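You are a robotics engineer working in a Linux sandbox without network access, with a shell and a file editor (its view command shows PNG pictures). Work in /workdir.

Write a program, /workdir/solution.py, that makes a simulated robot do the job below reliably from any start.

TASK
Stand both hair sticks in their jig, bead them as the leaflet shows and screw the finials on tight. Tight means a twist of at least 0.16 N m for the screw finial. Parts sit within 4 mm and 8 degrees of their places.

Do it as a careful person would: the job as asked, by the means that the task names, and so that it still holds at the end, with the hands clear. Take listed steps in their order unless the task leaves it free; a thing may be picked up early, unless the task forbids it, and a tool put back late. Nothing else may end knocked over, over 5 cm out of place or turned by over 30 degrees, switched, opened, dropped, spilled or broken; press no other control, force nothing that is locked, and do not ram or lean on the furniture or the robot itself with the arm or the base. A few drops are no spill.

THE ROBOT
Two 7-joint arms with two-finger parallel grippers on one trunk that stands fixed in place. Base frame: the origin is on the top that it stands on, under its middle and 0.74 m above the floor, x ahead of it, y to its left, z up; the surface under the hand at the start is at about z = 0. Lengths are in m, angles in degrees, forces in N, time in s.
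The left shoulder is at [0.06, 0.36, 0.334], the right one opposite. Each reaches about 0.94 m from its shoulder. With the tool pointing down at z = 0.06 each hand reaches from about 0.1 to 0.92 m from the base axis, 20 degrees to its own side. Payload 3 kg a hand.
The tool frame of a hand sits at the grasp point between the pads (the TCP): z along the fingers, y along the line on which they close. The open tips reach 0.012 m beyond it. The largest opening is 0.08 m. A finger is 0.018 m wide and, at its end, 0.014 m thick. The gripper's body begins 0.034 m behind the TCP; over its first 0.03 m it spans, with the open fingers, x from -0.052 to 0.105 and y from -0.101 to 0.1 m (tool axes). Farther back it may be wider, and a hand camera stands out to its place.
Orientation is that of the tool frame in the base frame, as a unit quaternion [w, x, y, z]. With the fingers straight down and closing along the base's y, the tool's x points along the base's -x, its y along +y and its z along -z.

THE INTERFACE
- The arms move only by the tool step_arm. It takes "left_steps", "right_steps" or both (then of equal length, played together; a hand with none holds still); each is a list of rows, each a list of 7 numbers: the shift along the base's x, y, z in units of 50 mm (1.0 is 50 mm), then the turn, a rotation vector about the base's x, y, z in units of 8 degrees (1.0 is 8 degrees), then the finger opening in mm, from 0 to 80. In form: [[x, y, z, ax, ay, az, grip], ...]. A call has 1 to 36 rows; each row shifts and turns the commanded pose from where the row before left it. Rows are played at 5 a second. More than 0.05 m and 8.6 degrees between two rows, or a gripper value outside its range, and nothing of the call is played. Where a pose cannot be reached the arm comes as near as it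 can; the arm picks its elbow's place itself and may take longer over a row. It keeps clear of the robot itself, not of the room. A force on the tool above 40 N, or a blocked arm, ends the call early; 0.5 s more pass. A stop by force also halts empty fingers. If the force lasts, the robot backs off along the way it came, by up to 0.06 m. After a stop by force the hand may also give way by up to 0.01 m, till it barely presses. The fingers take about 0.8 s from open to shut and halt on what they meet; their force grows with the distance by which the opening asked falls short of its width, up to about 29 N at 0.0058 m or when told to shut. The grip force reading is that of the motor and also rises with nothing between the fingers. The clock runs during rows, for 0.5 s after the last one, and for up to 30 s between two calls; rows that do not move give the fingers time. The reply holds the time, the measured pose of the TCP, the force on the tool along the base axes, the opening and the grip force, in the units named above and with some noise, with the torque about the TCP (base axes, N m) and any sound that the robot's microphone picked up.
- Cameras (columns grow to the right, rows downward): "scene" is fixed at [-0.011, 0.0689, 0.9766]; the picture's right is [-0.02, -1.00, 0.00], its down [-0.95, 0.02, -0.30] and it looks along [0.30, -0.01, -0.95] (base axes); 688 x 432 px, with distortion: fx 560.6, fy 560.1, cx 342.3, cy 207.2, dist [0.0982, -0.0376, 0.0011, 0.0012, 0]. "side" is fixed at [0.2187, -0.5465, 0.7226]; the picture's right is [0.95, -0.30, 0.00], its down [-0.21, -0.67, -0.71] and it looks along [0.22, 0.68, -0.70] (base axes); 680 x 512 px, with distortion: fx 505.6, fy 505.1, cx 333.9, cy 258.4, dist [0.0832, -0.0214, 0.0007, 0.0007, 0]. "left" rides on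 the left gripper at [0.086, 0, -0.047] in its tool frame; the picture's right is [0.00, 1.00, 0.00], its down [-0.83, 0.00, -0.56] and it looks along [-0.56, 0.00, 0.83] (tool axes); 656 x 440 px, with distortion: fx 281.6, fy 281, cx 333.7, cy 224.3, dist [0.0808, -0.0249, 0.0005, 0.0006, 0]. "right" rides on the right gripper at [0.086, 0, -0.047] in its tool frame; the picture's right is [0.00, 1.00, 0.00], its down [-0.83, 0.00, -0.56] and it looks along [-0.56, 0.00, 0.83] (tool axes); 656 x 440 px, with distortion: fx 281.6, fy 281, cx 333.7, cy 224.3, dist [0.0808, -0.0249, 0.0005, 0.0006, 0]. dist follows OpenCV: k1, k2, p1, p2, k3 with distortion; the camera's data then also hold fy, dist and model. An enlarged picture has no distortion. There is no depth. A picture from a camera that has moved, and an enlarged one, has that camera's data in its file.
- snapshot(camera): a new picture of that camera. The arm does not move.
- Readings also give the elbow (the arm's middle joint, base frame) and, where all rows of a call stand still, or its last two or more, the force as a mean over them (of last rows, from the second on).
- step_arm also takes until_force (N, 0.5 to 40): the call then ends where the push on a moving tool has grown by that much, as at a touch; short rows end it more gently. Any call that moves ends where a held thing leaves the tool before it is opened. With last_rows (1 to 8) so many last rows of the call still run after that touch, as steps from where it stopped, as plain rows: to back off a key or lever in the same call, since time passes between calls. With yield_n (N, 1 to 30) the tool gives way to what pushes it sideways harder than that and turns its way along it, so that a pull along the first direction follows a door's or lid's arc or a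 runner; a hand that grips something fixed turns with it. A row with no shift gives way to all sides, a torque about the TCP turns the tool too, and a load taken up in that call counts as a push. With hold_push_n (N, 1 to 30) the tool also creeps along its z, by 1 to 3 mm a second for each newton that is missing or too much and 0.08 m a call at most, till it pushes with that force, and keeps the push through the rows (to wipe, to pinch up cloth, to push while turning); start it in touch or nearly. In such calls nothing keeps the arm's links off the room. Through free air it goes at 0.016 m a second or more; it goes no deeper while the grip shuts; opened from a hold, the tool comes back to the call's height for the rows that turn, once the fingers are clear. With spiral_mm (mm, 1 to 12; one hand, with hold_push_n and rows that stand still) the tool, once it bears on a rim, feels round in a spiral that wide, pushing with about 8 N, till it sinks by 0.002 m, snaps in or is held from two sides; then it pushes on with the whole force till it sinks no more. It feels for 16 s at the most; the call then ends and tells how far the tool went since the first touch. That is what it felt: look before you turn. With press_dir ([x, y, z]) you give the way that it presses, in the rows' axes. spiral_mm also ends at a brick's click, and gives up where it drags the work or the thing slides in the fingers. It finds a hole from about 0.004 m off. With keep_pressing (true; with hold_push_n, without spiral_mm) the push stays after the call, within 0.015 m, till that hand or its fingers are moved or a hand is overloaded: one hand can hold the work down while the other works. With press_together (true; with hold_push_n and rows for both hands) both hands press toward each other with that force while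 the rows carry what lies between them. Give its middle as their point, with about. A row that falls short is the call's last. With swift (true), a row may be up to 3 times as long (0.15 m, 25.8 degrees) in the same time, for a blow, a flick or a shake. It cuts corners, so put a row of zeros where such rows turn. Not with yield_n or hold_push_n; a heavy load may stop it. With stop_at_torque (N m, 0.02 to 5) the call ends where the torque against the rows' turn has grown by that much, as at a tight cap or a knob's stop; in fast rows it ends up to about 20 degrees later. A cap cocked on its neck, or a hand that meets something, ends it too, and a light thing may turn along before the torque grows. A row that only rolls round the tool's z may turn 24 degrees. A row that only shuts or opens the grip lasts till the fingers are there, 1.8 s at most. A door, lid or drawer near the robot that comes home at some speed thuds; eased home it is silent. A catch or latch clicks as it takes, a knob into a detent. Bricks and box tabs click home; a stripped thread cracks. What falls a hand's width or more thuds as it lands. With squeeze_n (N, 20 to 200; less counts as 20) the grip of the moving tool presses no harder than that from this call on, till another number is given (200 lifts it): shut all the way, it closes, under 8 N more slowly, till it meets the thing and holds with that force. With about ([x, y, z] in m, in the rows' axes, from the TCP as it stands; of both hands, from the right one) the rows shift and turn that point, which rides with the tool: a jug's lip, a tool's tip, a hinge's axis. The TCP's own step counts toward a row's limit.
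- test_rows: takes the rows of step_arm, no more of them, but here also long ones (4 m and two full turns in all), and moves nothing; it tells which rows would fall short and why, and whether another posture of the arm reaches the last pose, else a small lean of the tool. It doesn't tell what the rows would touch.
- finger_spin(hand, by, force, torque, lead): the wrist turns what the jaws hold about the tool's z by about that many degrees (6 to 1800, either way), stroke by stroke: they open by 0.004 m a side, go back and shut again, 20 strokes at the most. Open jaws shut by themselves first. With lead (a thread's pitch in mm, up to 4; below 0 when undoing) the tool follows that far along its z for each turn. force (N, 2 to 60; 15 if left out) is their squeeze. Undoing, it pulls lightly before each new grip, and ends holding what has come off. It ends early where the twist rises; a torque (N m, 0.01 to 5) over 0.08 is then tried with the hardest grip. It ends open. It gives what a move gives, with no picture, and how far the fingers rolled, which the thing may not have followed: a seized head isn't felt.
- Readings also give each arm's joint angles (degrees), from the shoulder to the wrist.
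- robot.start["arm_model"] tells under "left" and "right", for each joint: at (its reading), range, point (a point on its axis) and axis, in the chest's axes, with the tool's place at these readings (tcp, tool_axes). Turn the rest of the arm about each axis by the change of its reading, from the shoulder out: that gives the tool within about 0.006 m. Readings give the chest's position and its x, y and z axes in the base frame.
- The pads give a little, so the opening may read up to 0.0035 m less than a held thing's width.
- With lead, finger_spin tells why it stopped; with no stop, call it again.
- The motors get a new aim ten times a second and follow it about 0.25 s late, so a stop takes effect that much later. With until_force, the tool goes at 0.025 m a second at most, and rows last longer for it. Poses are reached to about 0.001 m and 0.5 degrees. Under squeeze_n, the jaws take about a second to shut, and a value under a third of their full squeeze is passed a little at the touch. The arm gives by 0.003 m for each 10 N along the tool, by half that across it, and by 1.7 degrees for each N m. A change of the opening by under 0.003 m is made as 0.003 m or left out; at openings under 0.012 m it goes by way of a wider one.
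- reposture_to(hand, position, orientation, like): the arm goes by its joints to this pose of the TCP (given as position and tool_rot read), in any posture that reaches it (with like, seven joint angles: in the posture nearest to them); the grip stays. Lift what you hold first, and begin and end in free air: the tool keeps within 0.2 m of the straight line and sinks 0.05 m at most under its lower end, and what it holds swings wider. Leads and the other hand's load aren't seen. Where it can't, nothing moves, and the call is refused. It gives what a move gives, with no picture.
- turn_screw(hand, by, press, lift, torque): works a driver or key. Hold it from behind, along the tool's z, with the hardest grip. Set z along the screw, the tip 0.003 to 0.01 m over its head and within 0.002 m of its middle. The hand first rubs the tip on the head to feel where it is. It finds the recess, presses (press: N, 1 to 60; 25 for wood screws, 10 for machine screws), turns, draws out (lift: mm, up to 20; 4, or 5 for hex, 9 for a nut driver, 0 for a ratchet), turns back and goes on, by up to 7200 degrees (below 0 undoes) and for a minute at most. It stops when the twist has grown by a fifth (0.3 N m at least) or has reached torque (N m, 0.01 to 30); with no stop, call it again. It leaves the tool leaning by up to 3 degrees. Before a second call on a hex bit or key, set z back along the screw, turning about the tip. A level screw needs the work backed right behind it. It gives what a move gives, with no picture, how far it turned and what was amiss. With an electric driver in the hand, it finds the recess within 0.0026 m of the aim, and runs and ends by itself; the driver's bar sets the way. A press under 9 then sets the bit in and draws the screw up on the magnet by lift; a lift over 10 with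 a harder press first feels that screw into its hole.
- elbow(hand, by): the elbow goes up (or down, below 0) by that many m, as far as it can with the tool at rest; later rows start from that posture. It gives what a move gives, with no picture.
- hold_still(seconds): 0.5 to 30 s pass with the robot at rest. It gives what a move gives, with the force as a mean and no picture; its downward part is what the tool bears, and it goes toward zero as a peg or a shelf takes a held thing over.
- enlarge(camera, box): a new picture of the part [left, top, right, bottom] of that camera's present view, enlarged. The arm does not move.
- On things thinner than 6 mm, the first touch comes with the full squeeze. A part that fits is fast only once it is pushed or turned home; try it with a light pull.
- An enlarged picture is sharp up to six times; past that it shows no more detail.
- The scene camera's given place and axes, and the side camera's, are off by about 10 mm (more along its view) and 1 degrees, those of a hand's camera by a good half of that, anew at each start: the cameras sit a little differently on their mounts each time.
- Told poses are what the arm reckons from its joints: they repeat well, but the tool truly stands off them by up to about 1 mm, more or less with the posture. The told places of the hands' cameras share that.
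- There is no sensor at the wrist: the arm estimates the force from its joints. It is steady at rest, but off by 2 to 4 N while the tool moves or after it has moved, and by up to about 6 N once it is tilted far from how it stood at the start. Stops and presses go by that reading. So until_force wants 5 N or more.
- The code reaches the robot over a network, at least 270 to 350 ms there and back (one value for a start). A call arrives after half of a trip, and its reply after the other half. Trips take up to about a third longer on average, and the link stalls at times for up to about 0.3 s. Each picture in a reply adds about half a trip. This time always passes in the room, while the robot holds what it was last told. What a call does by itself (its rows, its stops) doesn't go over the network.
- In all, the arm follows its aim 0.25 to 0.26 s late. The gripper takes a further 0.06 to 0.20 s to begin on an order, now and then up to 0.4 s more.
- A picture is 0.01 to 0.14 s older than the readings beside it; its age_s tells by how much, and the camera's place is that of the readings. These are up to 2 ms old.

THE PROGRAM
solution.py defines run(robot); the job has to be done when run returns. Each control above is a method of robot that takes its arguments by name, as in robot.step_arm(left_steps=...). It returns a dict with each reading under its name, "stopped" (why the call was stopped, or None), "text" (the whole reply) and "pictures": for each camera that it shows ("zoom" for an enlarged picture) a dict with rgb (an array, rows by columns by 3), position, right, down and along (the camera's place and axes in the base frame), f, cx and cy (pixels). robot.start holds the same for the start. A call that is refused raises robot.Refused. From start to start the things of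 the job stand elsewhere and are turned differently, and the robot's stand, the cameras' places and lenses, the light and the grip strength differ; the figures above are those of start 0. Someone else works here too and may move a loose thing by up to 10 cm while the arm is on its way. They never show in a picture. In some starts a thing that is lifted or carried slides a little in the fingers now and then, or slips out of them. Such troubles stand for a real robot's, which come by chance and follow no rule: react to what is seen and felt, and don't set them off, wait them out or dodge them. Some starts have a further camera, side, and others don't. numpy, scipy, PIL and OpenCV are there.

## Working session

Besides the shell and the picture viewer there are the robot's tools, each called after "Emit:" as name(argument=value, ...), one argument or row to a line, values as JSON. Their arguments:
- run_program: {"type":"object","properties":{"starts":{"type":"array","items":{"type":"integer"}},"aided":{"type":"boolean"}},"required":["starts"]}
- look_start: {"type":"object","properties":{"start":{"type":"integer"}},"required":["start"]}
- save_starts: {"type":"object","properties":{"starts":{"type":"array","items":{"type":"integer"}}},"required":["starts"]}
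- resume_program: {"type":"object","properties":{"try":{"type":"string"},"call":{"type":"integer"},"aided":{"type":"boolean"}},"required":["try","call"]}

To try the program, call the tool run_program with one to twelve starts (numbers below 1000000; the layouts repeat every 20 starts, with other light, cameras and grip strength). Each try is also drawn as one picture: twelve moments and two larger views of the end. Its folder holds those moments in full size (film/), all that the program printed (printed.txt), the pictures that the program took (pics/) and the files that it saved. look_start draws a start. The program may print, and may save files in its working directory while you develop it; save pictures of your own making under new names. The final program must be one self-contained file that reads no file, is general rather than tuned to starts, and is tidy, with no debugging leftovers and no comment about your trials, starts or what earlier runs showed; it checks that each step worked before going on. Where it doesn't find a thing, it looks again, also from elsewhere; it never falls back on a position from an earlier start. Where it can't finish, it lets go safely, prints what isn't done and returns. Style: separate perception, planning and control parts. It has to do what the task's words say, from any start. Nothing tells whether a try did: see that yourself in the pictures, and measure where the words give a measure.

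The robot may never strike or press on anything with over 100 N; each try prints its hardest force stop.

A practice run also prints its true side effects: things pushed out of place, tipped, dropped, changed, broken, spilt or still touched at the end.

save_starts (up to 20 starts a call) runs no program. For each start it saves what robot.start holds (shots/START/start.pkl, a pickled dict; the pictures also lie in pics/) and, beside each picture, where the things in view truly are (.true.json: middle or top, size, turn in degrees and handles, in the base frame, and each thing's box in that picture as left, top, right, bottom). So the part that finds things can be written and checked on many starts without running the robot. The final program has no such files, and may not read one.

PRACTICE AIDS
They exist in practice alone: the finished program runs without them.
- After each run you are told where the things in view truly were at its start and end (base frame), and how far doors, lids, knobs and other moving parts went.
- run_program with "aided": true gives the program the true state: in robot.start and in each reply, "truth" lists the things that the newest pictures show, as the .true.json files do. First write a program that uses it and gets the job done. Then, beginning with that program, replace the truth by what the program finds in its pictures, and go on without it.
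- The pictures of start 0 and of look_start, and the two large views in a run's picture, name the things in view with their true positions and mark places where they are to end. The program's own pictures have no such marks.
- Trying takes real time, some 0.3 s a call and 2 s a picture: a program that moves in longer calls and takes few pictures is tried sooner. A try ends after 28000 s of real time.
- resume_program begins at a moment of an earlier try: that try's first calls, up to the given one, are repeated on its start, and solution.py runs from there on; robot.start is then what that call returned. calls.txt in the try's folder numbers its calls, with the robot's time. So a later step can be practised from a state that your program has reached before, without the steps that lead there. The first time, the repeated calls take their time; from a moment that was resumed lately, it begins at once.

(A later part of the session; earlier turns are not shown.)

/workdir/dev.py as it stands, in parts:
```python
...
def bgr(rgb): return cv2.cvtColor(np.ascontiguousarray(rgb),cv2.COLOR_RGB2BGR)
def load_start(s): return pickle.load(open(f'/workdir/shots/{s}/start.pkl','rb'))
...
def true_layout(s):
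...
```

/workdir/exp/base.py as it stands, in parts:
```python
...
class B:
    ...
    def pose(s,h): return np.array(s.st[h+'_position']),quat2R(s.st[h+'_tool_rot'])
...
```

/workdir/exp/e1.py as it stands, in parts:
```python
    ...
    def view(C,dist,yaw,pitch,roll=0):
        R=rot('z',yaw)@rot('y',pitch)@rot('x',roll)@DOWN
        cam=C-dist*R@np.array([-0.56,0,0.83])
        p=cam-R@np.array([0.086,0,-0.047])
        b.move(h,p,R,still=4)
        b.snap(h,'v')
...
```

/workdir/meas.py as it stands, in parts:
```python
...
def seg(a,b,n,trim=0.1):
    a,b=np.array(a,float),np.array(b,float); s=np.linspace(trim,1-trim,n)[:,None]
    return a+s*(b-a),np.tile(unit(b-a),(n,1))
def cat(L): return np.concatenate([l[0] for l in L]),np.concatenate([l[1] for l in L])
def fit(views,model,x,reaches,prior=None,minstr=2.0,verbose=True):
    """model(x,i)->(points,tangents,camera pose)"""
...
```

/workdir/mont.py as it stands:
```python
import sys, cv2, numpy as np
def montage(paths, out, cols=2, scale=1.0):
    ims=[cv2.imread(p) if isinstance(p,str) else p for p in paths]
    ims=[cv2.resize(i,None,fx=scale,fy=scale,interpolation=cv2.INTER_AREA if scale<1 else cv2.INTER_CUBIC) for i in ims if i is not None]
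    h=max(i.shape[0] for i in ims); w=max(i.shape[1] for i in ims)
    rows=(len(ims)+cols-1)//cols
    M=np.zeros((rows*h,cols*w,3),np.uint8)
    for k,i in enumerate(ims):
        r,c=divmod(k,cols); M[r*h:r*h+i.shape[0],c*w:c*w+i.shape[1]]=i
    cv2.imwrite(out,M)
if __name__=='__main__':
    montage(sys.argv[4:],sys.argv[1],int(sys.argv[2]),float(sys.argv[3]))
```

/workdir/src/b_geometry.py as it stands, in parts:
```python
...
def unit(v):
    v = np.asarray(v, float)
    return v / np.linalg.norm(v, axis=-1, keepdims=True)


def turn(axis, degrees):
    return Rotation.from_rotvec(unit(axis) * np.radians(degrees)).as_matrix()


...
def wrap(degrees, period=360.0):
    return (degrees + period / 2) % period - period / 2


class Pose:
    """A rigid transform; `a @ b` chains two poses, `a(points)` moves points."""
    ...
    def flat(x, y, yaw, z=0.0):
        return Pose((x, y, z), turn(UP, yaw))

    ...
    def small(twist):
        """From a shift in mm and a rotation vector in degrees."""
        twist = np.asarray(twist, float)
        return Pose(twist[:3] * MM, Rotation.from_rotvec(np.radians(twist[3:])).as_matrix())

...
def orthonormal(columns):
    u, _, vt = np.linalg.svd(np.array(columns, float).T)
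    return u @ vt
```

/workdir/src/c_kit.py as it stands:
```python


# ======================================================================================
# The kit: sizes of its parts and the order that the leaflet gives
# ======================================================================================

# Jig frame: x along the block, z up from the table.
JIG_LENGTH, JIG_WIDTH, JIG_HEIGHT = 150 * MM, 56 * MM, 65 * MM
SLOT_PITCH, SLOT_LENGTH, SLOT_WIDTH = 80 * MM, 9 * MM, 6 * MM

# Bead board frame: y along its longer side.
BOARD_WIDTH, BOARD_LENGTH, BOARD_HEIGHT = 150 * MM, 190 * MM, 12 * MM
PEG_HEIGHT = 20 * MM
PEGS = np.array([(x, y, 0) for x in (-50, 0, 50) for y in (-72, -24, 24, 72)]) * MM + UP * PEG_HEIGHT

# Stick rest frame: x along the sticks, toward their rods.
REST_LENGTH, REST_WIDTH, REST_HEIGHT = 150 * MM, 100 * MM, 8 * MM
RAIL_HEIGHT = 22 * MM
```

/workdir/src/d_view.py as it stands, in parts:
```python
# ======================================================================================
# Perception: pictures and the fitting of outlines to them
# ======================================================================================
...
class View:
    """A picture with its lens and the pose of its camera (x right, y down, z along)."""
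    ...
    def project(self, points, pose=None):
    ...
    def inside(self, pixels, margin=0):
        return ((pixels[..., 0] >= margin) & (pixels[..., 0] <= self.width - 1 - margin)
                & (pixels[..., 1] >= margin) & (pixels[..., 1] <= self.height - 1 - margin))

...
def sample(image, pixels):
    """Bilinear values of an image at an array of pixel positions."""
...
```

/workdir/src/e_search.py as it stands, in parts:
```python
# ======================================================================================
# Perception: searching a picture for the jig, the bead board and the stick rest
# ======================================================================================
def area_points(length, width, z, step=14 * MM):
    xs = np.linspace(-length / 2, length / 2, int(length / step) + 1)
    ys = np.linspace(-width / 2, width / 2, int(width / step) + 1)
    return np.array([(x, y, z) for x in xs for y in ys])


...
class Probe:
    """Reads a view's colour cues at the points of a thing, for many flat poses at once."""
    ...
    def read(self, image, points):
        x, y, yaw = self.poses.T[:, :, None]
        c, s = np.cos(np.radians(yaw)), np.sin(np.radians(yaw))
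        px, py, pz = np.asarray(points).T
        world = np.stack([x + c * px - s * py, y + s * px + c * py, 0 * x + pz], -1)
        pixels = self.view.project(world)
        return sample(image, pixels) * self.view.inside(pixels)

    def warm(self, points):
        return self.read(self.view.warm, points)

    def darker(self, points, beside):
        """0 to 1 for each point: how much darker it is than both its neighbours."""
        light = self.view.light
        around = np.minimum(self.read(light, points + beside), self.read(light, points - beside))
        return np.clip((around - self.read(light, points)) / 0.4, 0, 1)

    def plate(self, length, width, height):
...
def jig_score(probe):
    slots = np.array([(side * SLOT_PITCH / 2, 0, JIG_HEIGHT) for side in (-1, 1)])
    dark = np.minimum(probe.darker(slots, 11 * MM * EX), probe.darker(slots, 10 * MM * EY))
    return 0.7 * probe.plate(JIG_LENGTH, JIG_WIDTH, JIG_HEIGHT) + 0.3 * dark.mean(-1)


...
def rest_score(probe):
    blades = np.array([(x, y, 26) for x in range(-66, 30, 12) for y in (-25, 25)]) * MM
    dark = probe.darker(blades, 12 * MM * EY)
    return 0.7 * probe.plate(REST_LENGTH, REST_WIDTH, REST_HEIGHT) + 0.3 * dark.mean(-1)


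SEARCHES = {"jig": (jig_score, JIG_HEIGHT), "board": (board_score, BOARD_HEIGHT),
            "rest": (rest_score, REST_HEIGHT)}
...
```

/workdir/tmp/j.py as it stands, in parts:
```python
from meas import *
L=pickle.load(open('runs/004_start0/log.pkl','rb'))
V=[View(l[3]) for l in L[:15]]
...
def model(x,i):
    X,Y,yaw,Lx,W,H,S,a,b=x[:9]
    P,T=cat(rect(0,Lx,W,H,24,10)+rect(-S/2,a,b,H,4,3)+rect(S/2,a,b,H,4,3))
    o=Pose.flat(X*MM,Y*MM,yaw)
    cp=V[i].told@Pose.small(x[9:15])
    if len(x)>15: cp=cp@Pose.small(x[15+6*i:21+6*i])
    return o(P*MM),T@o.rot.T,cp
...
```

View /workdir/tmp/m.png

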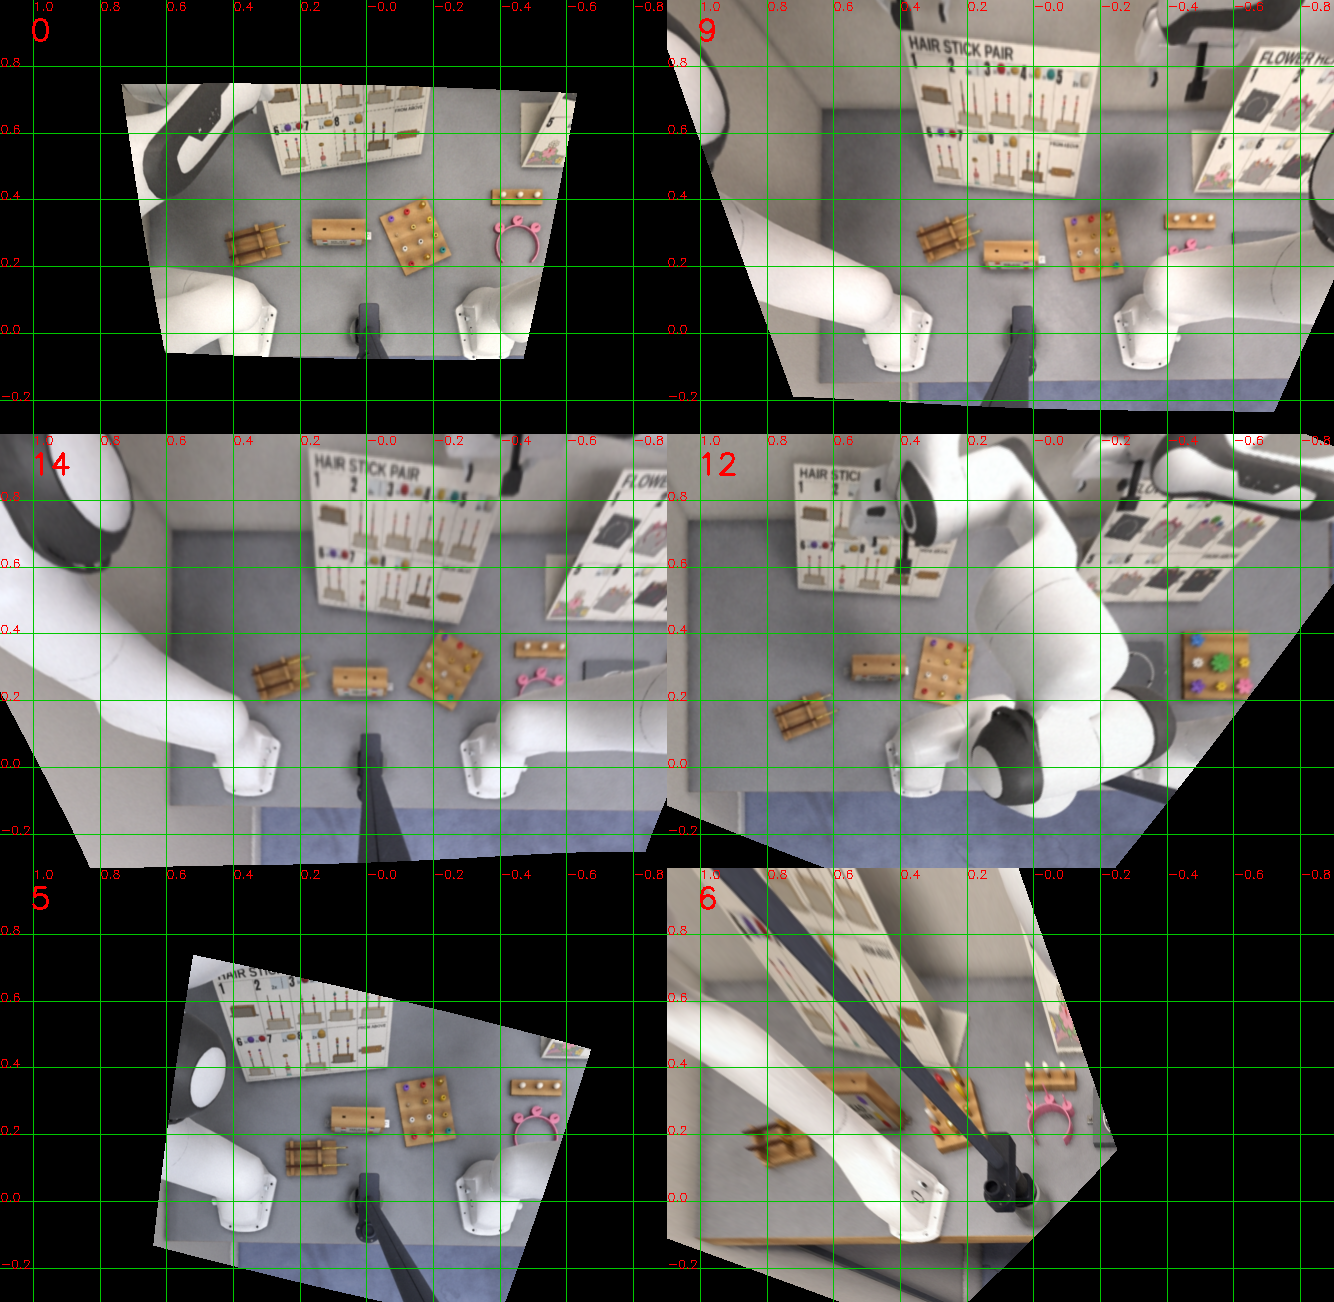

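```bash
cd /workdir; cat > src/h_arm.py <<'E'


# ======================================================================================
# Planning: the arms' kinematics and the room they may use
# ======================================================================================

class ArmModel:
    """Kinematics of one arm, for many joint vectors (degrees) at once."""

    def __init__(self, model, chest):
        self.home = np.array(model["at"], float)
        self.low, self.high = np.array(model["range"], float).T
        self.points = chest(model["point"])
        self.axes = unit(np.array(model["axis"], float) @ chest.rot.T)
        self.home_tool = chest @ Pose(model["tcp"], orthonormal(model["tool_axes"]))
        self.cross = np.array([np.cross(np.eye(3), axis) for axis in self.axes])

    def links(self, joints):
        """Rotation and shift of each of the seven links, from the model's own posture."""
        angles = np.radians(np.atleast_2d(joints) - self.home)[:, :, None, None]
        spins = np.eye(3) + np.sin(angles) * self.cross + (1 - np.cos(angles)) * (self.cross @ self.cross)
        offsets = self.points - np.einsum("nkij,kj->nki", spins, self.points)
        rots, shifts = [spins[:, 0]], [offsets[:, 0]]
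        for k in range(1, 7):
            shifts.append(shifts[-1] + np.einsum("nij,nj->ni", rots[-1], offsets[:, k]))
            rots.append(rots[-1] @ spins[:, k])
        return np.stack(rots, 1), np.stack(shifts, 1)

    def tools(self, joints):
        rots, shifts = self.links(joints)
        return shifts[:, 6] + rots[:, 6] @ self.home_tool.p, rots[:, 6] @ self.home_tool.rot

    def tool(self, joints):
        place, rot = self.tools(joints)
        return Pose(place[0], rot[0])

    def margin(self, joints):
        """Degrees left to the nearest joint limit."""
        return np.minimum(joints - self.low, self.high - joints).min(-1)

    def solve(self, place, rot, seeds, rounds=40, keep=1.0):
        """Joints near each seed that put the tool at a pose, and which of them get there."""
        joints = np.array(np.atleast_2d(seeds), float)
        low, high = self.low + keep, self.high - keep
        for _ in range(rounds):
            rots, shifts = self.links(joints)
            now = shifts[:, 6] + rots[:, 6] @ self.home_tool.p
            spin = Rotation.from_matrix(rot @ (rots[:, 6] @ self.home_tool.rot).transpose(0, 2, 1))
            error = np.concatenate([place - now, 0.3 * spin.as_rotvec()], 1)
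            miss = np.linalg.norm(error, axis=1)
            if miss.max() < 1e-4:
                break
            axes = np.einsum("nkij,kj->nki", rots, self.axes)
            arms = now[:, None] - shifts - np.einsum("nkij,kj->nki", rots, self.points)
            jacobian = np.concatenate([np.cross(axes, arms), 0.3 * axes], 2)
            for _ in range(2):
                gram = jacobian.transpose(0, 2, 1) @ jacobian + (1e-5 + 0.02 * miss)[:, None, None] * np.eye(6)
                step = (jacobian @ np.linalg.solve(gram, error[:, :, None]))[:, :, 0]
                stuck = ((joints <= low) & (step < 0)) | ((joints >= high) & (step > 0))
                jacobian = jacobian * ~stuck[:, :, None]
            step = np.degrees(step)
            step *= np.minimum(1, 30 / (abs(step).max(1, keepdims=True) + 1e-9))
            joints = np.clip(joints + step, low, high)
        return joints, miss < 5e-4

    def postures(self, pose, count=120):
        """A spread of the joint vectors that reach a pose."""
        shares = np.random.default_rng(0).uniform(0.1, 0.9, (count, 7))
        joints, reached = self.solve(pose.p, pose.rot, self.low + shares * (self.high - self.low))
        return joints[reached]
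E
cat > tmp/r.py <<'E'
from dev import *
import time
JIG=pickle.load(open('tmp/jigxy.pkl','rb'))
def tool(p,z,x): 
    z=unit(z); x=unit(x); return Pose(p,np.array([x,np.cross(z,x),z]).T)
d=load_start(0); print(d['arm_model']['left']['range'])
for s in range(20):
    d=load_start(s); TL=true_layout(s)
    A={h:ArmModel(d['arm_model'][h],Pose(d['chest position'])) for h in('left','right')}
    def best(h,T):
        q=A[h].postures(T,60)
        return A[h].margin(q).max() if len(q) else -1
    t=time.time()
    for h in A:
        line=f'{s:2d} {h:5s} pick'
        for al in(20,35,50):
            a=np.radians(al); r=TL['rest']
            line+=' '+'/'.join('%2.0f'%best(h,tool(r((0,y,0.026)),-np.cos(a)*UP-np.sin(a)*r.x,np.sin(a)*UP-np.cos(a)*r.x)) for y in(-.025,.025))
        for nm,hd in(('near',EX),('far',-EX)):
            line+='  '+nm
            for al in(20,35,50):
                b=np.radians(90-al)
                line+=' '+'/'.join('%2.0f'%best(h,tool((*(JIG[s]+(0,y)),0.12),-np.cos(b)*UP+np.sin(b)*hd,-np.sin(b)*UP-np.cos(b)*hd)) for y in(-.04,.04))
        line+='  top '+'/'.join('%2.0f'%best(h,tool((*(JIG[s]+(0,y)),0.2),-UP,-EX)) for y in(-.04,.04))
        line+='  pegs '+''.join((lambda m:'.' if m<0 else str(min(9,int(m/2))))(best(h,tool(p+0.01*UP,-UP,-EX))) for p in TL['board'](PEGS))
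        print(line,flush=True)
E
time python3 < tmp/r.py
```

```text
[[-164.0, 164.0], [-99.0, 99.0], [-164.0, 164.0], [6.0, 174.0], [-164.0, 164.0], [-33.0, 179.0], [-209.0, 119.0]]
 0 left  pick 15/10  5/11 14/18  near 17/16 14/18 16/12  far 51/43 44/35 37/27  top 22/13  pegs 999999999999
 0 right pick 31/24 43/39 49/47  near 20/17 23/30 27/37  far 59/55 55/60 49/62  top 36/48  pegs 979999898879
 1 left  pick 14/ 9  7/13 16/20  near 17/12 19/10 21/ 9  far 52/42 45/36 40/28  top 28/15  pegs 999999999999
 1 right pick 43/38 43/44 24/32  near 16/15 17/27 17/29  far 49/60 43/54 36/48  top 24/37  pegs 778944662223
 2 left  pick 20/25 28/32 37/41  near 19/15 26/17 30/19  far 57/54 57/47 51/40  top 38/26  pegs 999999999999
 2 right pick 42/40 56/52 56/51  near 14/19 15/19 13/23  far 48/58 41/50 33/45  top 19/31  pegs 899987994589
 3 left  pick 15/21 20/27 28/34  near 16/12 19/10 21/ 9  far 52/42 46/36 40/28  top 27/15  pegs 999999999999
 3 right pick 40/33 50/46 37/48  near 15/15 16/26 17/28  far 49/59 42/53 35/48  top 24/36  pegs 779999887887
 4 left  pick 13/20 11/ 8  7/13  near 17/14 20/18 23/13  far 59/49 51/42 45/34  top 31/19  pegs 999999999999
 4 right pick 49/49 44/43 15/14  near 16/20 19/27 21/31  far 56/58 49/60 42/53  top 28/40  pegs 478857973797
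 5 left  pick  7/ 8 16/17 25/27  near 16/11 19/10 20/ 9  far 51/41 45/34 39/27  top 27/14  pegs 999999999999
 5 right pick 46/47 28/31  4/ 9  near 16/14 17/27 18/29  far 49/60 43/54 37/48  top 25/37  pegs 988989895878
 6 left  pick 34/35 29/35 26/32  near  1/11 -1/ 5 -1/ 3  far 36/41 27/32 19/24  top -1/ 3  pegs 344577579979
 6 right pick -1/-1 -1/-1 -1/-1  near 14/-1 21/-1 27/-1  far -1/-1 -1/-1 -1/-1  top -1/-1  pegs 999999999999
 7 left  pick 13/16 22/25 31/34  near 19/16 24/16 28/18  far 58/54 57/46 51/40  top 38/25  pegs 999999999999
 7 right pick 49/46 59/57 58/56  near 16/17 15/21 15/25  far 51/60 45/54 37/48  top 22/34  pegs 989948994699
 8 left  pick 13/15 23/24 32/34  near 19/15 26/18 30/19  far 57/55 59/48 52/41  top 39/27  pegs 999999999999
 8 right pick 47/46 48/52 40/51  near 15/17 17/19 14/24  far 50/59 43/53 36/46  top 21/33  pegs 978944583447
 9 left  pick 14/18 23/26 32/35  near 17/10 18/11 19/10  far 50/40 44/34 38/25  top 26/13  pegs 999999999999
 9 right pick 41/40 60/56 57/56  near 17/14 18/29 19/31  far 50/59 44/55 38/50  top 26/38  pegs 898959783447
10 left  pick  6/ 9 11/16 21/24  near 17/19 14/20 18/17  far 55/47 48/40 41/31  top 26/16  pegs 999999999999
10 right pick 31/27 54/49 51/52  near 16/18 22/31 26/38  far 58/54 57/60 50/62  top 36/48  pegs 878989975698
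11 left  pick 10/10 10/16 19/23  near 19/17 29/21 33/22  far 58/57 61/50 55/44  top 42/29  pegs 999999999999
11 right pick 43/44 43/46 18/25  near 14/17 19/21 15/22  far 48/57 41/50 33/44  top 18/30  pegs 878944895589
12 left  pick 25/29 19/26 15/21  near  2/12 -1/ 6 -1/ 4  far 39/43 31/35 22/27  top -1/ 5  pegs 243624464787
12 right pick -1/-1 -1/-1 -1/-1  near -1/-1 19/-1 23/-1  far -1/-1 -1/-1 -1/-1  top -1/-1  pegs 999999999999
13 left  pick 14/15  3/ 8 10/15  near 16/16 16/20 18/14  far 54/46 47/38 40/30  top 25/16  pegs 999999999999
13 right pick 46/42 39/40 20/25  near 17/19 21/31 25/36  far 60/56 55/62 48/60  top 35/46  pegs 877959884798
14 left  pick  5/ 9 13/17 21/25  near 16/12 19/ 9 21/ 9  far 51/42 45/35 39/27  top 27/15  pegs 999999999999
14 right pick 33/31 54/54 48/54  near 16/15 16/27 17/29  far 48/59 42/53 36/48  top 24/36  pegs 987999765454
15 left  pick 35/38 43/46 54/56  near 15/15 25/14 26/16  far 57/46 51/40 45/33  top 34/22  pegs 999999999999
15 right pick 47/54 46/53 46/53  near 14/16  9/21 10/22  far 42/52 36/46 28/40  top 16/29  pegs 889987894469
16 left  pick 11/16 20/24 28/32  near 17/11 18/10 19/ 9  far 50/40 44/34 38/26  top 26/13  pegs 999999999999
16 right pick 36/36 58/56 51/55  near 17/14 18/28 19/30  far 50/60 43/55 38/49  top 25/38  pegs 989997994699
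17 left  pick 14/18  8/ 8  8/14  near 17/15 13/18 15/12  far 50/42 43/35 37/26  top 22/12  pegs 999999999999
17 right pick 53/52 47/42 20/15  near 20/17 23/30 27/37  far 60/55 54/61 48/61  top 36/48  pegs 799998998879
18 left  pick 17/14 10/17 16/22  near 20/15 24/16 28/18  far 58/53 56/46 50/39  top 37/25  pegs 999999999999
18 right pick 49/51 42/40 12/ 9  near 16/20 14/20 14/24  far 50/59 43/52 36/46  top 21/33  pegs 998978694459
19 left  pick 21/24 29/33 38/42  near 15/12 19/ 9 19/ 8  far 49/39 43/33 37/25  top 25/13  pegs 999999999999
19 right pick 46/40 56/51 55/49  near 16/14 17/27 18/29  far 47/58 41/52 35/47  top 23/36  pegs 887979975685
real	0m22.247s
user	0m22.362s
sys	0m0.064s
```

```bash
cd /workdir; cat > tmp/r.py <<'E'
from dev import *
JIG=pickle.load(open('tmp/jigxy.pkl','rb'))
def tool(p,z,x): 
    z=unit(z); x=unit(x); return Pose(p,np.array([x,np.cross(z,x),z]).T)
for s in (6,12):
    d=load_start(s); TL=true_layout(s)
    A={h:ArmModel(d['arm_model'][h],Pose(d['chest position'])) for h in('left','right')}
    for h in A:
      for y in(-.04,.04):
        for z in (0.195,0.23):
            out=[]
            for yaw in (0,90,180,270):
                q=A[h].postures(tool((*(JIG[s]+(0,y)),z),-UP,turn(UP,yaw)@-EX),600)
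                if len(q): out+=list(q)
            if not out: print(s,h,y,z,None); continue
            q=np.array(out); m=np.minimum(q-A[h].low,A[h].high-q)[:,:6].min(1)
            print(s,h,y,z,len(q))
            seen=[]
            for i in np.argsort(-m):
                if all(abs(q[i,:6]-t[:6]).max()>50 for t in seen) and len(seen)<4:
                    seen.append(q[i]); R,S=A[h].links(q[i]); P=np.einsum('kij,kj->ki',R[0],A[h].points)+S[0]
                    print('   ',m[i].round(1),q[i].round(0),'elbow',P[3].round(2),'wrist',P[4].round(2))
E
time python3 < tmp/r.py
```

```text
6 left -0.04 0.195 None
6 left -0.04 0.23 None
6 left 0.04 0.195 1450
    2.6 [-155.   96.  106.  171.  -75.   99.  -73.] elbow [-0.19  0.57  0.32] wrist [0.19 0.53 0.4 ]
    2.6 [ 25. -96. -74. 171. -75.  99.  17.] elbow [-0.19  0.57  0.32] wrist [0.19 0.53 0.4 ]
    2.6 [  86.   96. -106.  171.   75.   99.    4.] elbow [0.16 0.05 0.32] wrist [0.27 0.42 0.4 ]
    2.6 [-94. -96.  73. 171.  74.  98.  94.] elbow [0.16 0.05 0.33] wrist [0.27 0.42 0.4 ]
6 left 0.04 0.23 1458
    4.8 [-153.   94.  115.  169.  -66.   99. -163.] elbow [-0.19  0.57  0.35] wrist [0.19 0.53 0.44]
    4.8 [ 27. -94. -65. 169. -66.  99.  17.] elbow [-0.19  0.57  0.35] wrist [0.19 0.53 0.44]
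    4.8 [  84.   94. -115.  169.   66.   99.  -86.] elbow [0.17 0.05 0.35] wrist [0.27 0.42 0.44]
    4.8 [-95. -94.  65. 169.  66.  98.  94.] elbow [0.16 0.05 0.35] wrist [0.27 0.42 0.44]
6 right -0.04 0.195 None
6 right -0.04 0.23 None
6 right 0.04 0.195 None
6 right 0.04 0.23 None
12 left -0.04 0.195 None
12 left -0.04 0.23 1408
    1.9 [-141.   97.  117.  172.  -64.  101.  -58.] elbow [-0.14  0.62  0.33] wrist [0.21 0.48 0.44]
    1.9 [ 39. -97. -63. 172. -64. 101.  32.] elbow [-0.14  0.62  0.33] wrist [0.21 0.48 0.44]
    1.9 [ 103.   97. -117.  172.   64.  101.  -69.] elbow [0.06 0.03 0.33] wrist [0.26 0.35 0.44]
    1.9 [-77. -97.  63. 172.  64. 101.  21.] elbow [0.06 0.03 0.33] wrist [0.26 0.35 0.44]
12 left 0.04 0.195 1461
    5.5 [ 28. -93. -74. 169. -75.  96.  17.] elbow [-0.18  0.58  0.34] wrist [0.21 0.54 0.4 ]
    5.4 [-151.   94.  106.  169.  -75.   97. -163.] elbow [-0.18  0.58  0.34] wrist [0.2  0.54 0.4 ]
    5.4 [  83.   93. -106.  169.   75.   96. -176.] elbow [0.18 0.06 0.34] wrist [0.28 0.43 0.4 ]
    5.4 [-97. -93.  74. 169.  75.  96.   4.] elbow [0.18 0.06 0.34] wrist [0.28 0.43 0.4 ]
12 left 0.04 0.23 1543
    7.5 [  82.   91. -114.  167.   67.   97.   94.] elbow [0.18 0.06 0.36] wrist [0.28 0.43 0.44]
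    7.5 [ 29. -91. -66. 167. -67.  96.  17.] elbow [-0.18  0.58  0.36] wrist [0.2  0.54 0.44]
    7.5 [-98. -91.  66. 167.  67.  96. -86.] elbow [0.18 0.06 0.36] wrist [0.28 0.43 0.44]
    7.4 [-151.   91.  114.  167.  -67.   96.  -73.] elbow [-0.18  0.58  0.36] wrist [0.2  0.54 0.44]
12 right -0.04 0.195 None
12 right -0.04 0.23 None
12 right 0.04 0.195 None
12 right 0.04 0.23 None
real	0m7.033s
user	0m7.121s
sys	0m0.092s
```

```bash
cd /workdir
cat >> src/h_arm.py <<'E'

    @cached_property
    def body(self):
        """Balls that cover the arm: the link, centre and radius of each."""
        shoulder, elbow, wrist = self.points[[1, 3, 4]]
        upper = shoulder + 0.316 * unit(self.points[2] - shoulder)
        lower = elbow + (wrist - elbow) - self.axes[4] * ((wrist - elbow) @ self.axes[4])
        balls = [(0, shoulder - UP * drop, radius) for drop, radius in ((0.28, 0.1), (0.19, 0.075), (0.1, 0.075))]
        balls += [(1, shoulder + side * self.axes[1], 0.068) for side in (-0.065, 0, 0.065)]
        balls += [(2, shoulder + share * (upper - shoulder), 0.07) for share in (0.3, 0.55, 0.8)]
        balls += [(2, elbow + side * self.axes[3], 0.065) for side in (-0.055, 0, 0.055)]
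        balls += [(4, lower + share * (wrist - lower), 0.068) for share in (0.2, 0.4, 0.6, 0.8)]
        balls += [(4, wrist + side * self.axes[5], 0.058) for side in (-0.065, 0, 0.065)]
        balls += [(6, self.home_tool(ball[:3]), ball[3]) for ball in HAND_BALLS]
        return tuple(np.array(column) for column in zip(*balls))

    def balls(self, joints, load=NO_LOAD):
        """Centres and radii of the arm's balls and of those that ride in the tool's frame."""
        link, centre, radius = self.body
        link = np.r_[link, np.full(len(load), 6)]
        centre = np.r_[centre, self.home_tool(load[:, :3])]
        rots, shifts = self.links(joints)
        return np.einsum("nkij,kj->nki", rots[:, link], centre) + shifts[:, link], np.r_[radius, load[:, 3]], link


class Room:
    """What the arms keep clear of: convex solids, each given by its faces."""

    def __init__(self):
        self.solids = {}
        self.put_box("table", Pose(), (-2, -2, -1), (2, 2, 0))
        self.put_box("mast foot", Pose(), (-0.1, -0.06, 0), (0.075, 0.06, 0.12))
        self.put_box("mast", Pose(), (-0.17, -0.05, 0), (0.0, 0.05, 1.0))

    def put_box(self, name, pose, low, high):
        normals = np.r_[pose.rot.T, -pose.rot.T]
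        self.solids[name] = normals, normals @ pose.p + np.r_[high, -np.array(low, float)]

    def put_easel(self, name, pose, width):
        """A card that leans back from its front foot line, which runs along the pose's x."""
        self.put_box(name, pose, (-width / 2, 0, 0), (width / 2, LEAFLET_DEPTH, LEAFLET_HEIGHT))
        normals, offsets = self.solids[name]
        face = pose.rot @ turn(EX, -LEAFLET_LEAN) @ -EY
        self.solids[name] = np.r_[normals, [face]], np.r_[offsets, face @ pose.p]

    def distance(self, points):
        return np.min([(points @ normals.T - offsets).max(-1) for normals, offsets in self.solids.values()], 0)
E
python3 - <<'E'
s=open('/workdir/src/h_arm.py').read()
s=s.replace('class ArmModel:','''# Balls (x, y, z, radius in the tool frame) that cover the wrist, the palm and the camera.
HAND_BALLS = np.array([(0, 0, -0.22, 0.056), (0, 0, -0.17, 0.052), (0, 0, -0.125, 0.05)]
                      + [(0, y, -0.066, 0.034) for y in np.linspace(-0.075, 0.075, 7)]
                      + [(0.055, 0, -0.085, 0.016), (0.09, 0, -0.055, 0.024)])
NO_LOAD = np.zeros((0, 4))


class ArmModel:''')
open('/workdir/src/h_arm.py','w').write(s)
E
cat >> src/c_kit.py <<'E'

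# Leaflet frame: origin in the middle of its front foot line, x to the reader's right.
LEAFLET_WIDTH, LEAFLET_DEPTH, LEAFLET_HEIGHT, LEAFLET_LEAN = 0.42, 0.195, 0.265, 27.0
E
python3 - <<'E'
from meas import *
L=pickle.load(open('runs/004_start0/log.pkl','rb'))
d=load_start(0)
A=ArmModel(d['arm_model']['left'],Pose(d['chest position']))
print(np.linalg.norm(np.diff(A.points,axis=0),axis=1), A.axes[2]@unit(A.points[2]-A.points[1]))
def rect(cx,a,b,z,n,m):
    c=[(cx-a/2,-b/2,z),(cx+a/2,-b/2,z),(cx+a/2,b/2,z),(cx-a/2,b/2,z)]
    return [seg(c[k],c[(k+1)%4],(n,m)[k%2],0.2 if n<6 else 0.05) for k in range(4)]
V=[View(l[3]) for l in L[:15]]
def model(x,i):
    X,Y,yaw,Lx,W,H,S,a,b=x[:9]
    P,T=cat(rect(0,Lx,W,H,24,10)+rect(-S/2,a,b,H,4,3)+rect(S/2,a,b,H,4,3))
    o=Pose.flat(X*MM,Y*MM,yaw)
    return o(P*MM),T@o.rot.T,V[i].told@Pose.small(x[9:15])
x=fit(V,model,[285,79.3,90,150,56,65.5,80,9,6,1.5,-4.4,-4.3,-.16,-.2,0.2],[3,2,2],prior=[9,9,9,1e-3,9,9,9,9,9]+[9]*6); print(x)
C=Pose.small(x[9:15]); pickle.dump(C,open('tmp/corr0r.pkl','wb'))
# leaflet picture, rectified
L3=[json.load(open('runs/003_start0/pics/005_right.json'))][0]; L3['rgb']=cv2.imread('runs/003_start0/pics/005_right.png')[...,::-1]
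VV=[View(L3,C),View(d['pictures']['right'],C)]+[View(l[3],C) for l in L[:6]]
def lm(x,i):
    X,Y,yaw,lean,W,Hh,z0=x
    o=Pose.flat(X*MM,Y*MM,yaw,z0*MM)@Pose(rot=turn(EX,-lean))
    P,T=cat([seg((-W/2,0,0),(W/2,0,0),30),seg((-W/2,0,0),(-W/2,0,Hh),20),seg((W/2,0,0),(W/2,0,Hh),20),seg((-W/2,0,Hh),(W/2,0,Hh),30)])
    return o(P*MM),T@o.rot.T,VV[i].pose
y=fit(VV,lm,[494.7,41,-81,27,420,297,0],[12,10,8,6,4,3,2],minstr=4); print(y)
o=Pose.flat(y[0]*MM,y[1]*MM,y[2],y[6]*MM)@Pose(rot=turn(EX,-y[3]))
xs=np.arange(-.23,.23,.0006); zs=np.arange(.32,-.02,-.0006)
G=np.stack([np.meshgrid(xs,zs)[0],np.zeros((len(zs),len(xs))),np.meshgrid(xs,zs)[1]],-1)
ims=[bgr(sample(v.smooth,v.project(o(G))).astype(np.uint8)) for v in VV[:2]]
for im in ims:
    for a in np.arange(-.2,.21,.05): cv2.putText(im,'|%d'%round(a*1000),(int((a+.23)/.0006),560),0,.4,(0,0,255))
    for a in np.arange(0,.3,.05): cv2.putText(im,'_%d'%round(a*1000),(0,int((.32-a)/.0006)),0,.4,(0,0,255))
montage(ims,'tmp/m.png',2)
E
```

```text
[0.     0.316  0.0825 0.3928 0.     0.1385] -0.9999999874313935
n 1436 med 0.13795165715310354 rms 0.36812942620541117
[285.1413  79.8433  89.7648 150.      55.904   65.7607  80.1936   8.9884   5.8793   1.5526  -4.2538  -4.0578  -0.1504  -0.2161   0.2027]
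n 290 med 0.15741801803644662 rms 0.37120815779643523
[495.1889  42.0195 -81.725   29.7006 418.9666 292.0717   5.8894]
```

View /workdir/tmp/m.png

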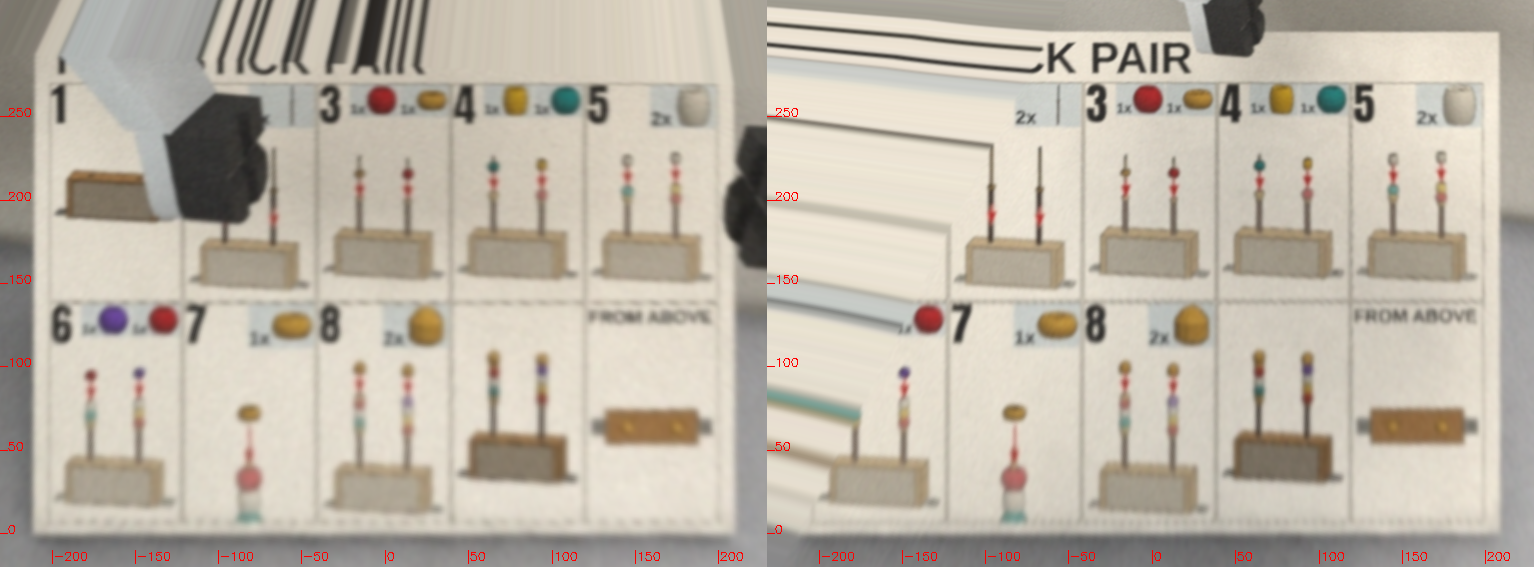

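```bash
cd /workdir; python3 - <<'E'
s=open('/workdir/src/c_kit.py').read()
s=s.replace("0.42, 0.195, 0.265, 27.0","0.42, 0.195, 0.265, 30.0")
s=s.replace("150 * MM, 56 * MM, 65 * MM","150 * MM, 56 * MM, 66 * MM")
open('/workdir/src/c_kit.py','w').write(s)
s=open('/workdir/src/e_search.py').read()
s=s.replace("the jig, the bead board and the stick rest","the jig, the bead board, the stick rest and the leaflet")
s=s[:s.index('SEARCHES = ')]+'''def on_leaflet(marks):
    """Points of the leaflet's frame from places on its sheet (mm right of the middle, mm up)."""
    across, up = np.array(marks, float).T * MM
    lean = np.radians(LEAFLET_LEAN)
    return np.stack([across, up * np.sin(lean), 6 * MM + up * np.cos(lean)], -1)


def leaflet_score(probe):
    drawings = on_leaflet([(140, 65), (157, 65), (175, 65), (-133, 128), (-56, 125), (24, 125), (-83, 34)])
    blank = on_leaflet([(157, 35), (157, 95), (80, 15), (80, 120), (-55, 70), (-110, 70), (0, 70)])
    foot = [(x, 0) for x in range(-190, 191, 38)]
    edge = probe.darker(on_leaflet(np.add(foot, (0, -9))), None, on_leaflet(np.add(foot, (0, 12))))
    return 0.7 * (probe.warm(drawings).mean(-1) - probe.warm(blank).mean(-1)) + 0.3 * edge.mean(-1)


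# For each thing: its score, a wood-coloured point of it, and the turns to try first.
SEARCHES = {"jig": (jig_score, UP * JIG_HEIGHT, range(0, 180, 12)),
            "board": (board_score, UP * BOARD_HEIGHT, range(0, 180, 12)),
            "rest": (rest_score, UP * REST_HEIGHT, range(0, 180, 12)),
            "leaflet": (leaflet_score, on_leaflet([(157, 65)])[0], range(-126, -53, 2))}


def search(view, name, near=None, radius=0.15):
    """Where a view may show the named thing: (score, pose) pairs, the best first."""
    score, anchor, yaws = SEARCHES[name]
    spots = area_points(0.7, 2.0, anchor[2], 10 * MM) + 0.35 * EX
    pixels = view.project(spots)
    spots = spots[view.inside(pixels) & (sample(view.warm, pixels) > 0.5)]
    poses = np.concatenate([np.c_[(spots - turn(UP, yaw) @ anchor)[:, :2], np.full(len(spots), yaw)]
                            for yaw in yaws])
    if near is not None:
        poses = poses[np.linalg.norm(poses[:, :2] - near[:2], axis=1) < radius]
    if not len(poses):
        return []
    scores = np.concatenate([score(Probe(view, part)) for part in np.array_split(poses, len(poses) // 4000 + 1)])
    steps = np.array(list(itertools.product(range(-2, 3), repeat=3)), float)
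    found = []
    for _ in range(5):
        seed = poses[np.argmax(scores)]
        scores[np.linalg.norm(poses[:, :2] - seed[:2], axis=1) < 0.03] = -1
        best = np.array([seed, seed + (0, 0, 180)])
        for size in (4.0, 2.0, 1.0):
            tried = (best[:, None] + steps * (size * MM, size * MM, size)).reshape(-1, 3)
            values = score(Probe(view, tried))
            best = tried[np.argsort(-values)[:4]]
        found.append((float(values.max()), Pose.flat(*best[0])))
    return sorted(found, key=lambda pair: -pair[0])
'''
s=s.replace('''    def darker(self, points, beside):
        """0 to 1 for each point: how much darker it is than both its neighbours."""
        light = self.view.light
        around = np.minimum(self.read(light, points + beside), self.read(light, points - beside))
        return np.clip((around - self.read(light, points)) / 0.4, 0, 1)
''','''    def darker(self, points, *neighbours):
        """0 to 1 for each point: how much darker it is than all its neighbours."""
        around = np.min([self.read(self.view.light, beside) for beside in neighbours], 0)
        here = self.read(self.view.light, points)
        return np.clip((around - here) / 0.4, 0, 1) * (here > 0)
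''')
s=s.replace("dark = np.minimum(probe.darker(slots, 11 * MM * EX), probe.darker(slots, 10 * MM * EY))","dark = probe.darker(slots, *(slots + 11 * MM * way for way in (EX, -EX, EY, -EY)))")
s=s.replace("probe.darker(blades, 12 * MM * EY)","probe.darker(blades, blades + 12 * MM * EY, blades - 12 * MM * EY)")
s=s.replace("(0, -9))), None, on_leaflet","(0, -9))), on_leaflet")
open('/workdir/src/e_search.py','w').write(s)
E
python3 - <<'E'
from dev import *
for s in range(20):
    d=load_start(s); TL=true_layout(s); line=''
    ref=TL['leaflet']@Pose((0,-.0965,0))
    for c in('scene','side','left','right'):
        v=View(d['pictures'][c]); f=search(v,'leaflet')
        if not f: line+=' none |'; continue
        sc,p=f[0]; others=[a for a,b in f if np.linalg.norm(b.p-p.p)>0.05]+[0]
        line+=' %.2f/%.2f %4.0f %4.0f|'%(sc,max(others),1000*np.linalg.norm(p.p-ref.p),wrap(p.yaw-ref.yaw))
    print('%2d'%s,line)
E
```

```text
 0  1.00/0.74   13   -1| 1.00/0.73   10    2| 1.00/0.50   10   -1| 1.00/0.45    5    0|
 1  0.86/0.53   31    1| 1.00/0.76   15    1| 0.60/0.48    6    0| 0.44/0.38    9   -1|
 2  0.67/0.52   21    0| 1.00/0.75   12   -1| 0.36/0.35   95   -1| 0.84/0.57    5    0|
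 3  0.45/0.43  130  -31| 1.00/0.75   12    0| 0.69/0.47   74   -3| 0.46/0.38   16    1|
 4  1.00/0.72   20   -1| 1.00/0.74   13    0| 0.35/0.34  215   -5| 0.82/0.59    7    0|
 5  0.85/0.51   14   -1| 1.00/0.77    5   -2| 0.62/0.44  130   17| 0.16/0.11  548   18|
 6  1.00/0.74   23    0| 0.81/0.68   64    0| 0.99/0.67   10    1| 0.19/0.16  450   29|
 7  1.00/0.71    5    0| 0.65/0.50   21    0| 0.54/0.27   81   -1| 0.59/0.54    3   -1|
 8  1.00/0.72   11    1| 0.52/0.43  330   -4| 0.81/0.50   10    0| 0.54/0.46  179  -30|
 9  1.00/0.71   39   -1| 1.00/0.71    3    0| 0.51/0.43  134   32| 0.41/0.33    8   -3|
10  0.84/0.54   28   -1| 1.00/0.72   16    0| 0.98/0.68    3    0| 0.59/0.36    0    1|
11  1.00/0.73    9    0| 1.00/0.72   28    0| 0.38/0.34   42   16| 1.00/0.71   13    1|
12  0.90/0.59   38    1| 0.99/0.63    6    0| 0.99/0.50    1    1| 0.13/0.13  494  -39|
13  1.00/0.76   13    0| 0.52/0.47    4    3| 0.99/0.63   17   -1| 0.40/0.35    8    0|
14  0.97/0.63   17   -1| 0.97/0.59    5    0| 0.35/0.30  263  -19| 0.97/0.71    7    0|
15  1.00/0.74    9    0| 0.61/0.59  235   14| 0.98/0.68    4    1| 0.59/0.55    1    1|
16  1.00/0.73    9    0| 0.80/0.58   10    0| 1.00/0.45    6    1| 0.44/0.40   27   -2|
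17  0.80/0.54    7    1| 0.80/0.64   58    1| 0.33/0.33  159   29| 1.00/0.49    8    0|
18  0.99/0.71   23    1| 0.99/0.63    5    1| 0.54/0.38   90   -2| 0.32/0.30  261  -38|
19  1.00/0.65   28    0| 1.00/0.50   13    0| 0.33/0.30  252  -15| 0.22/0.13  192  -39|
```

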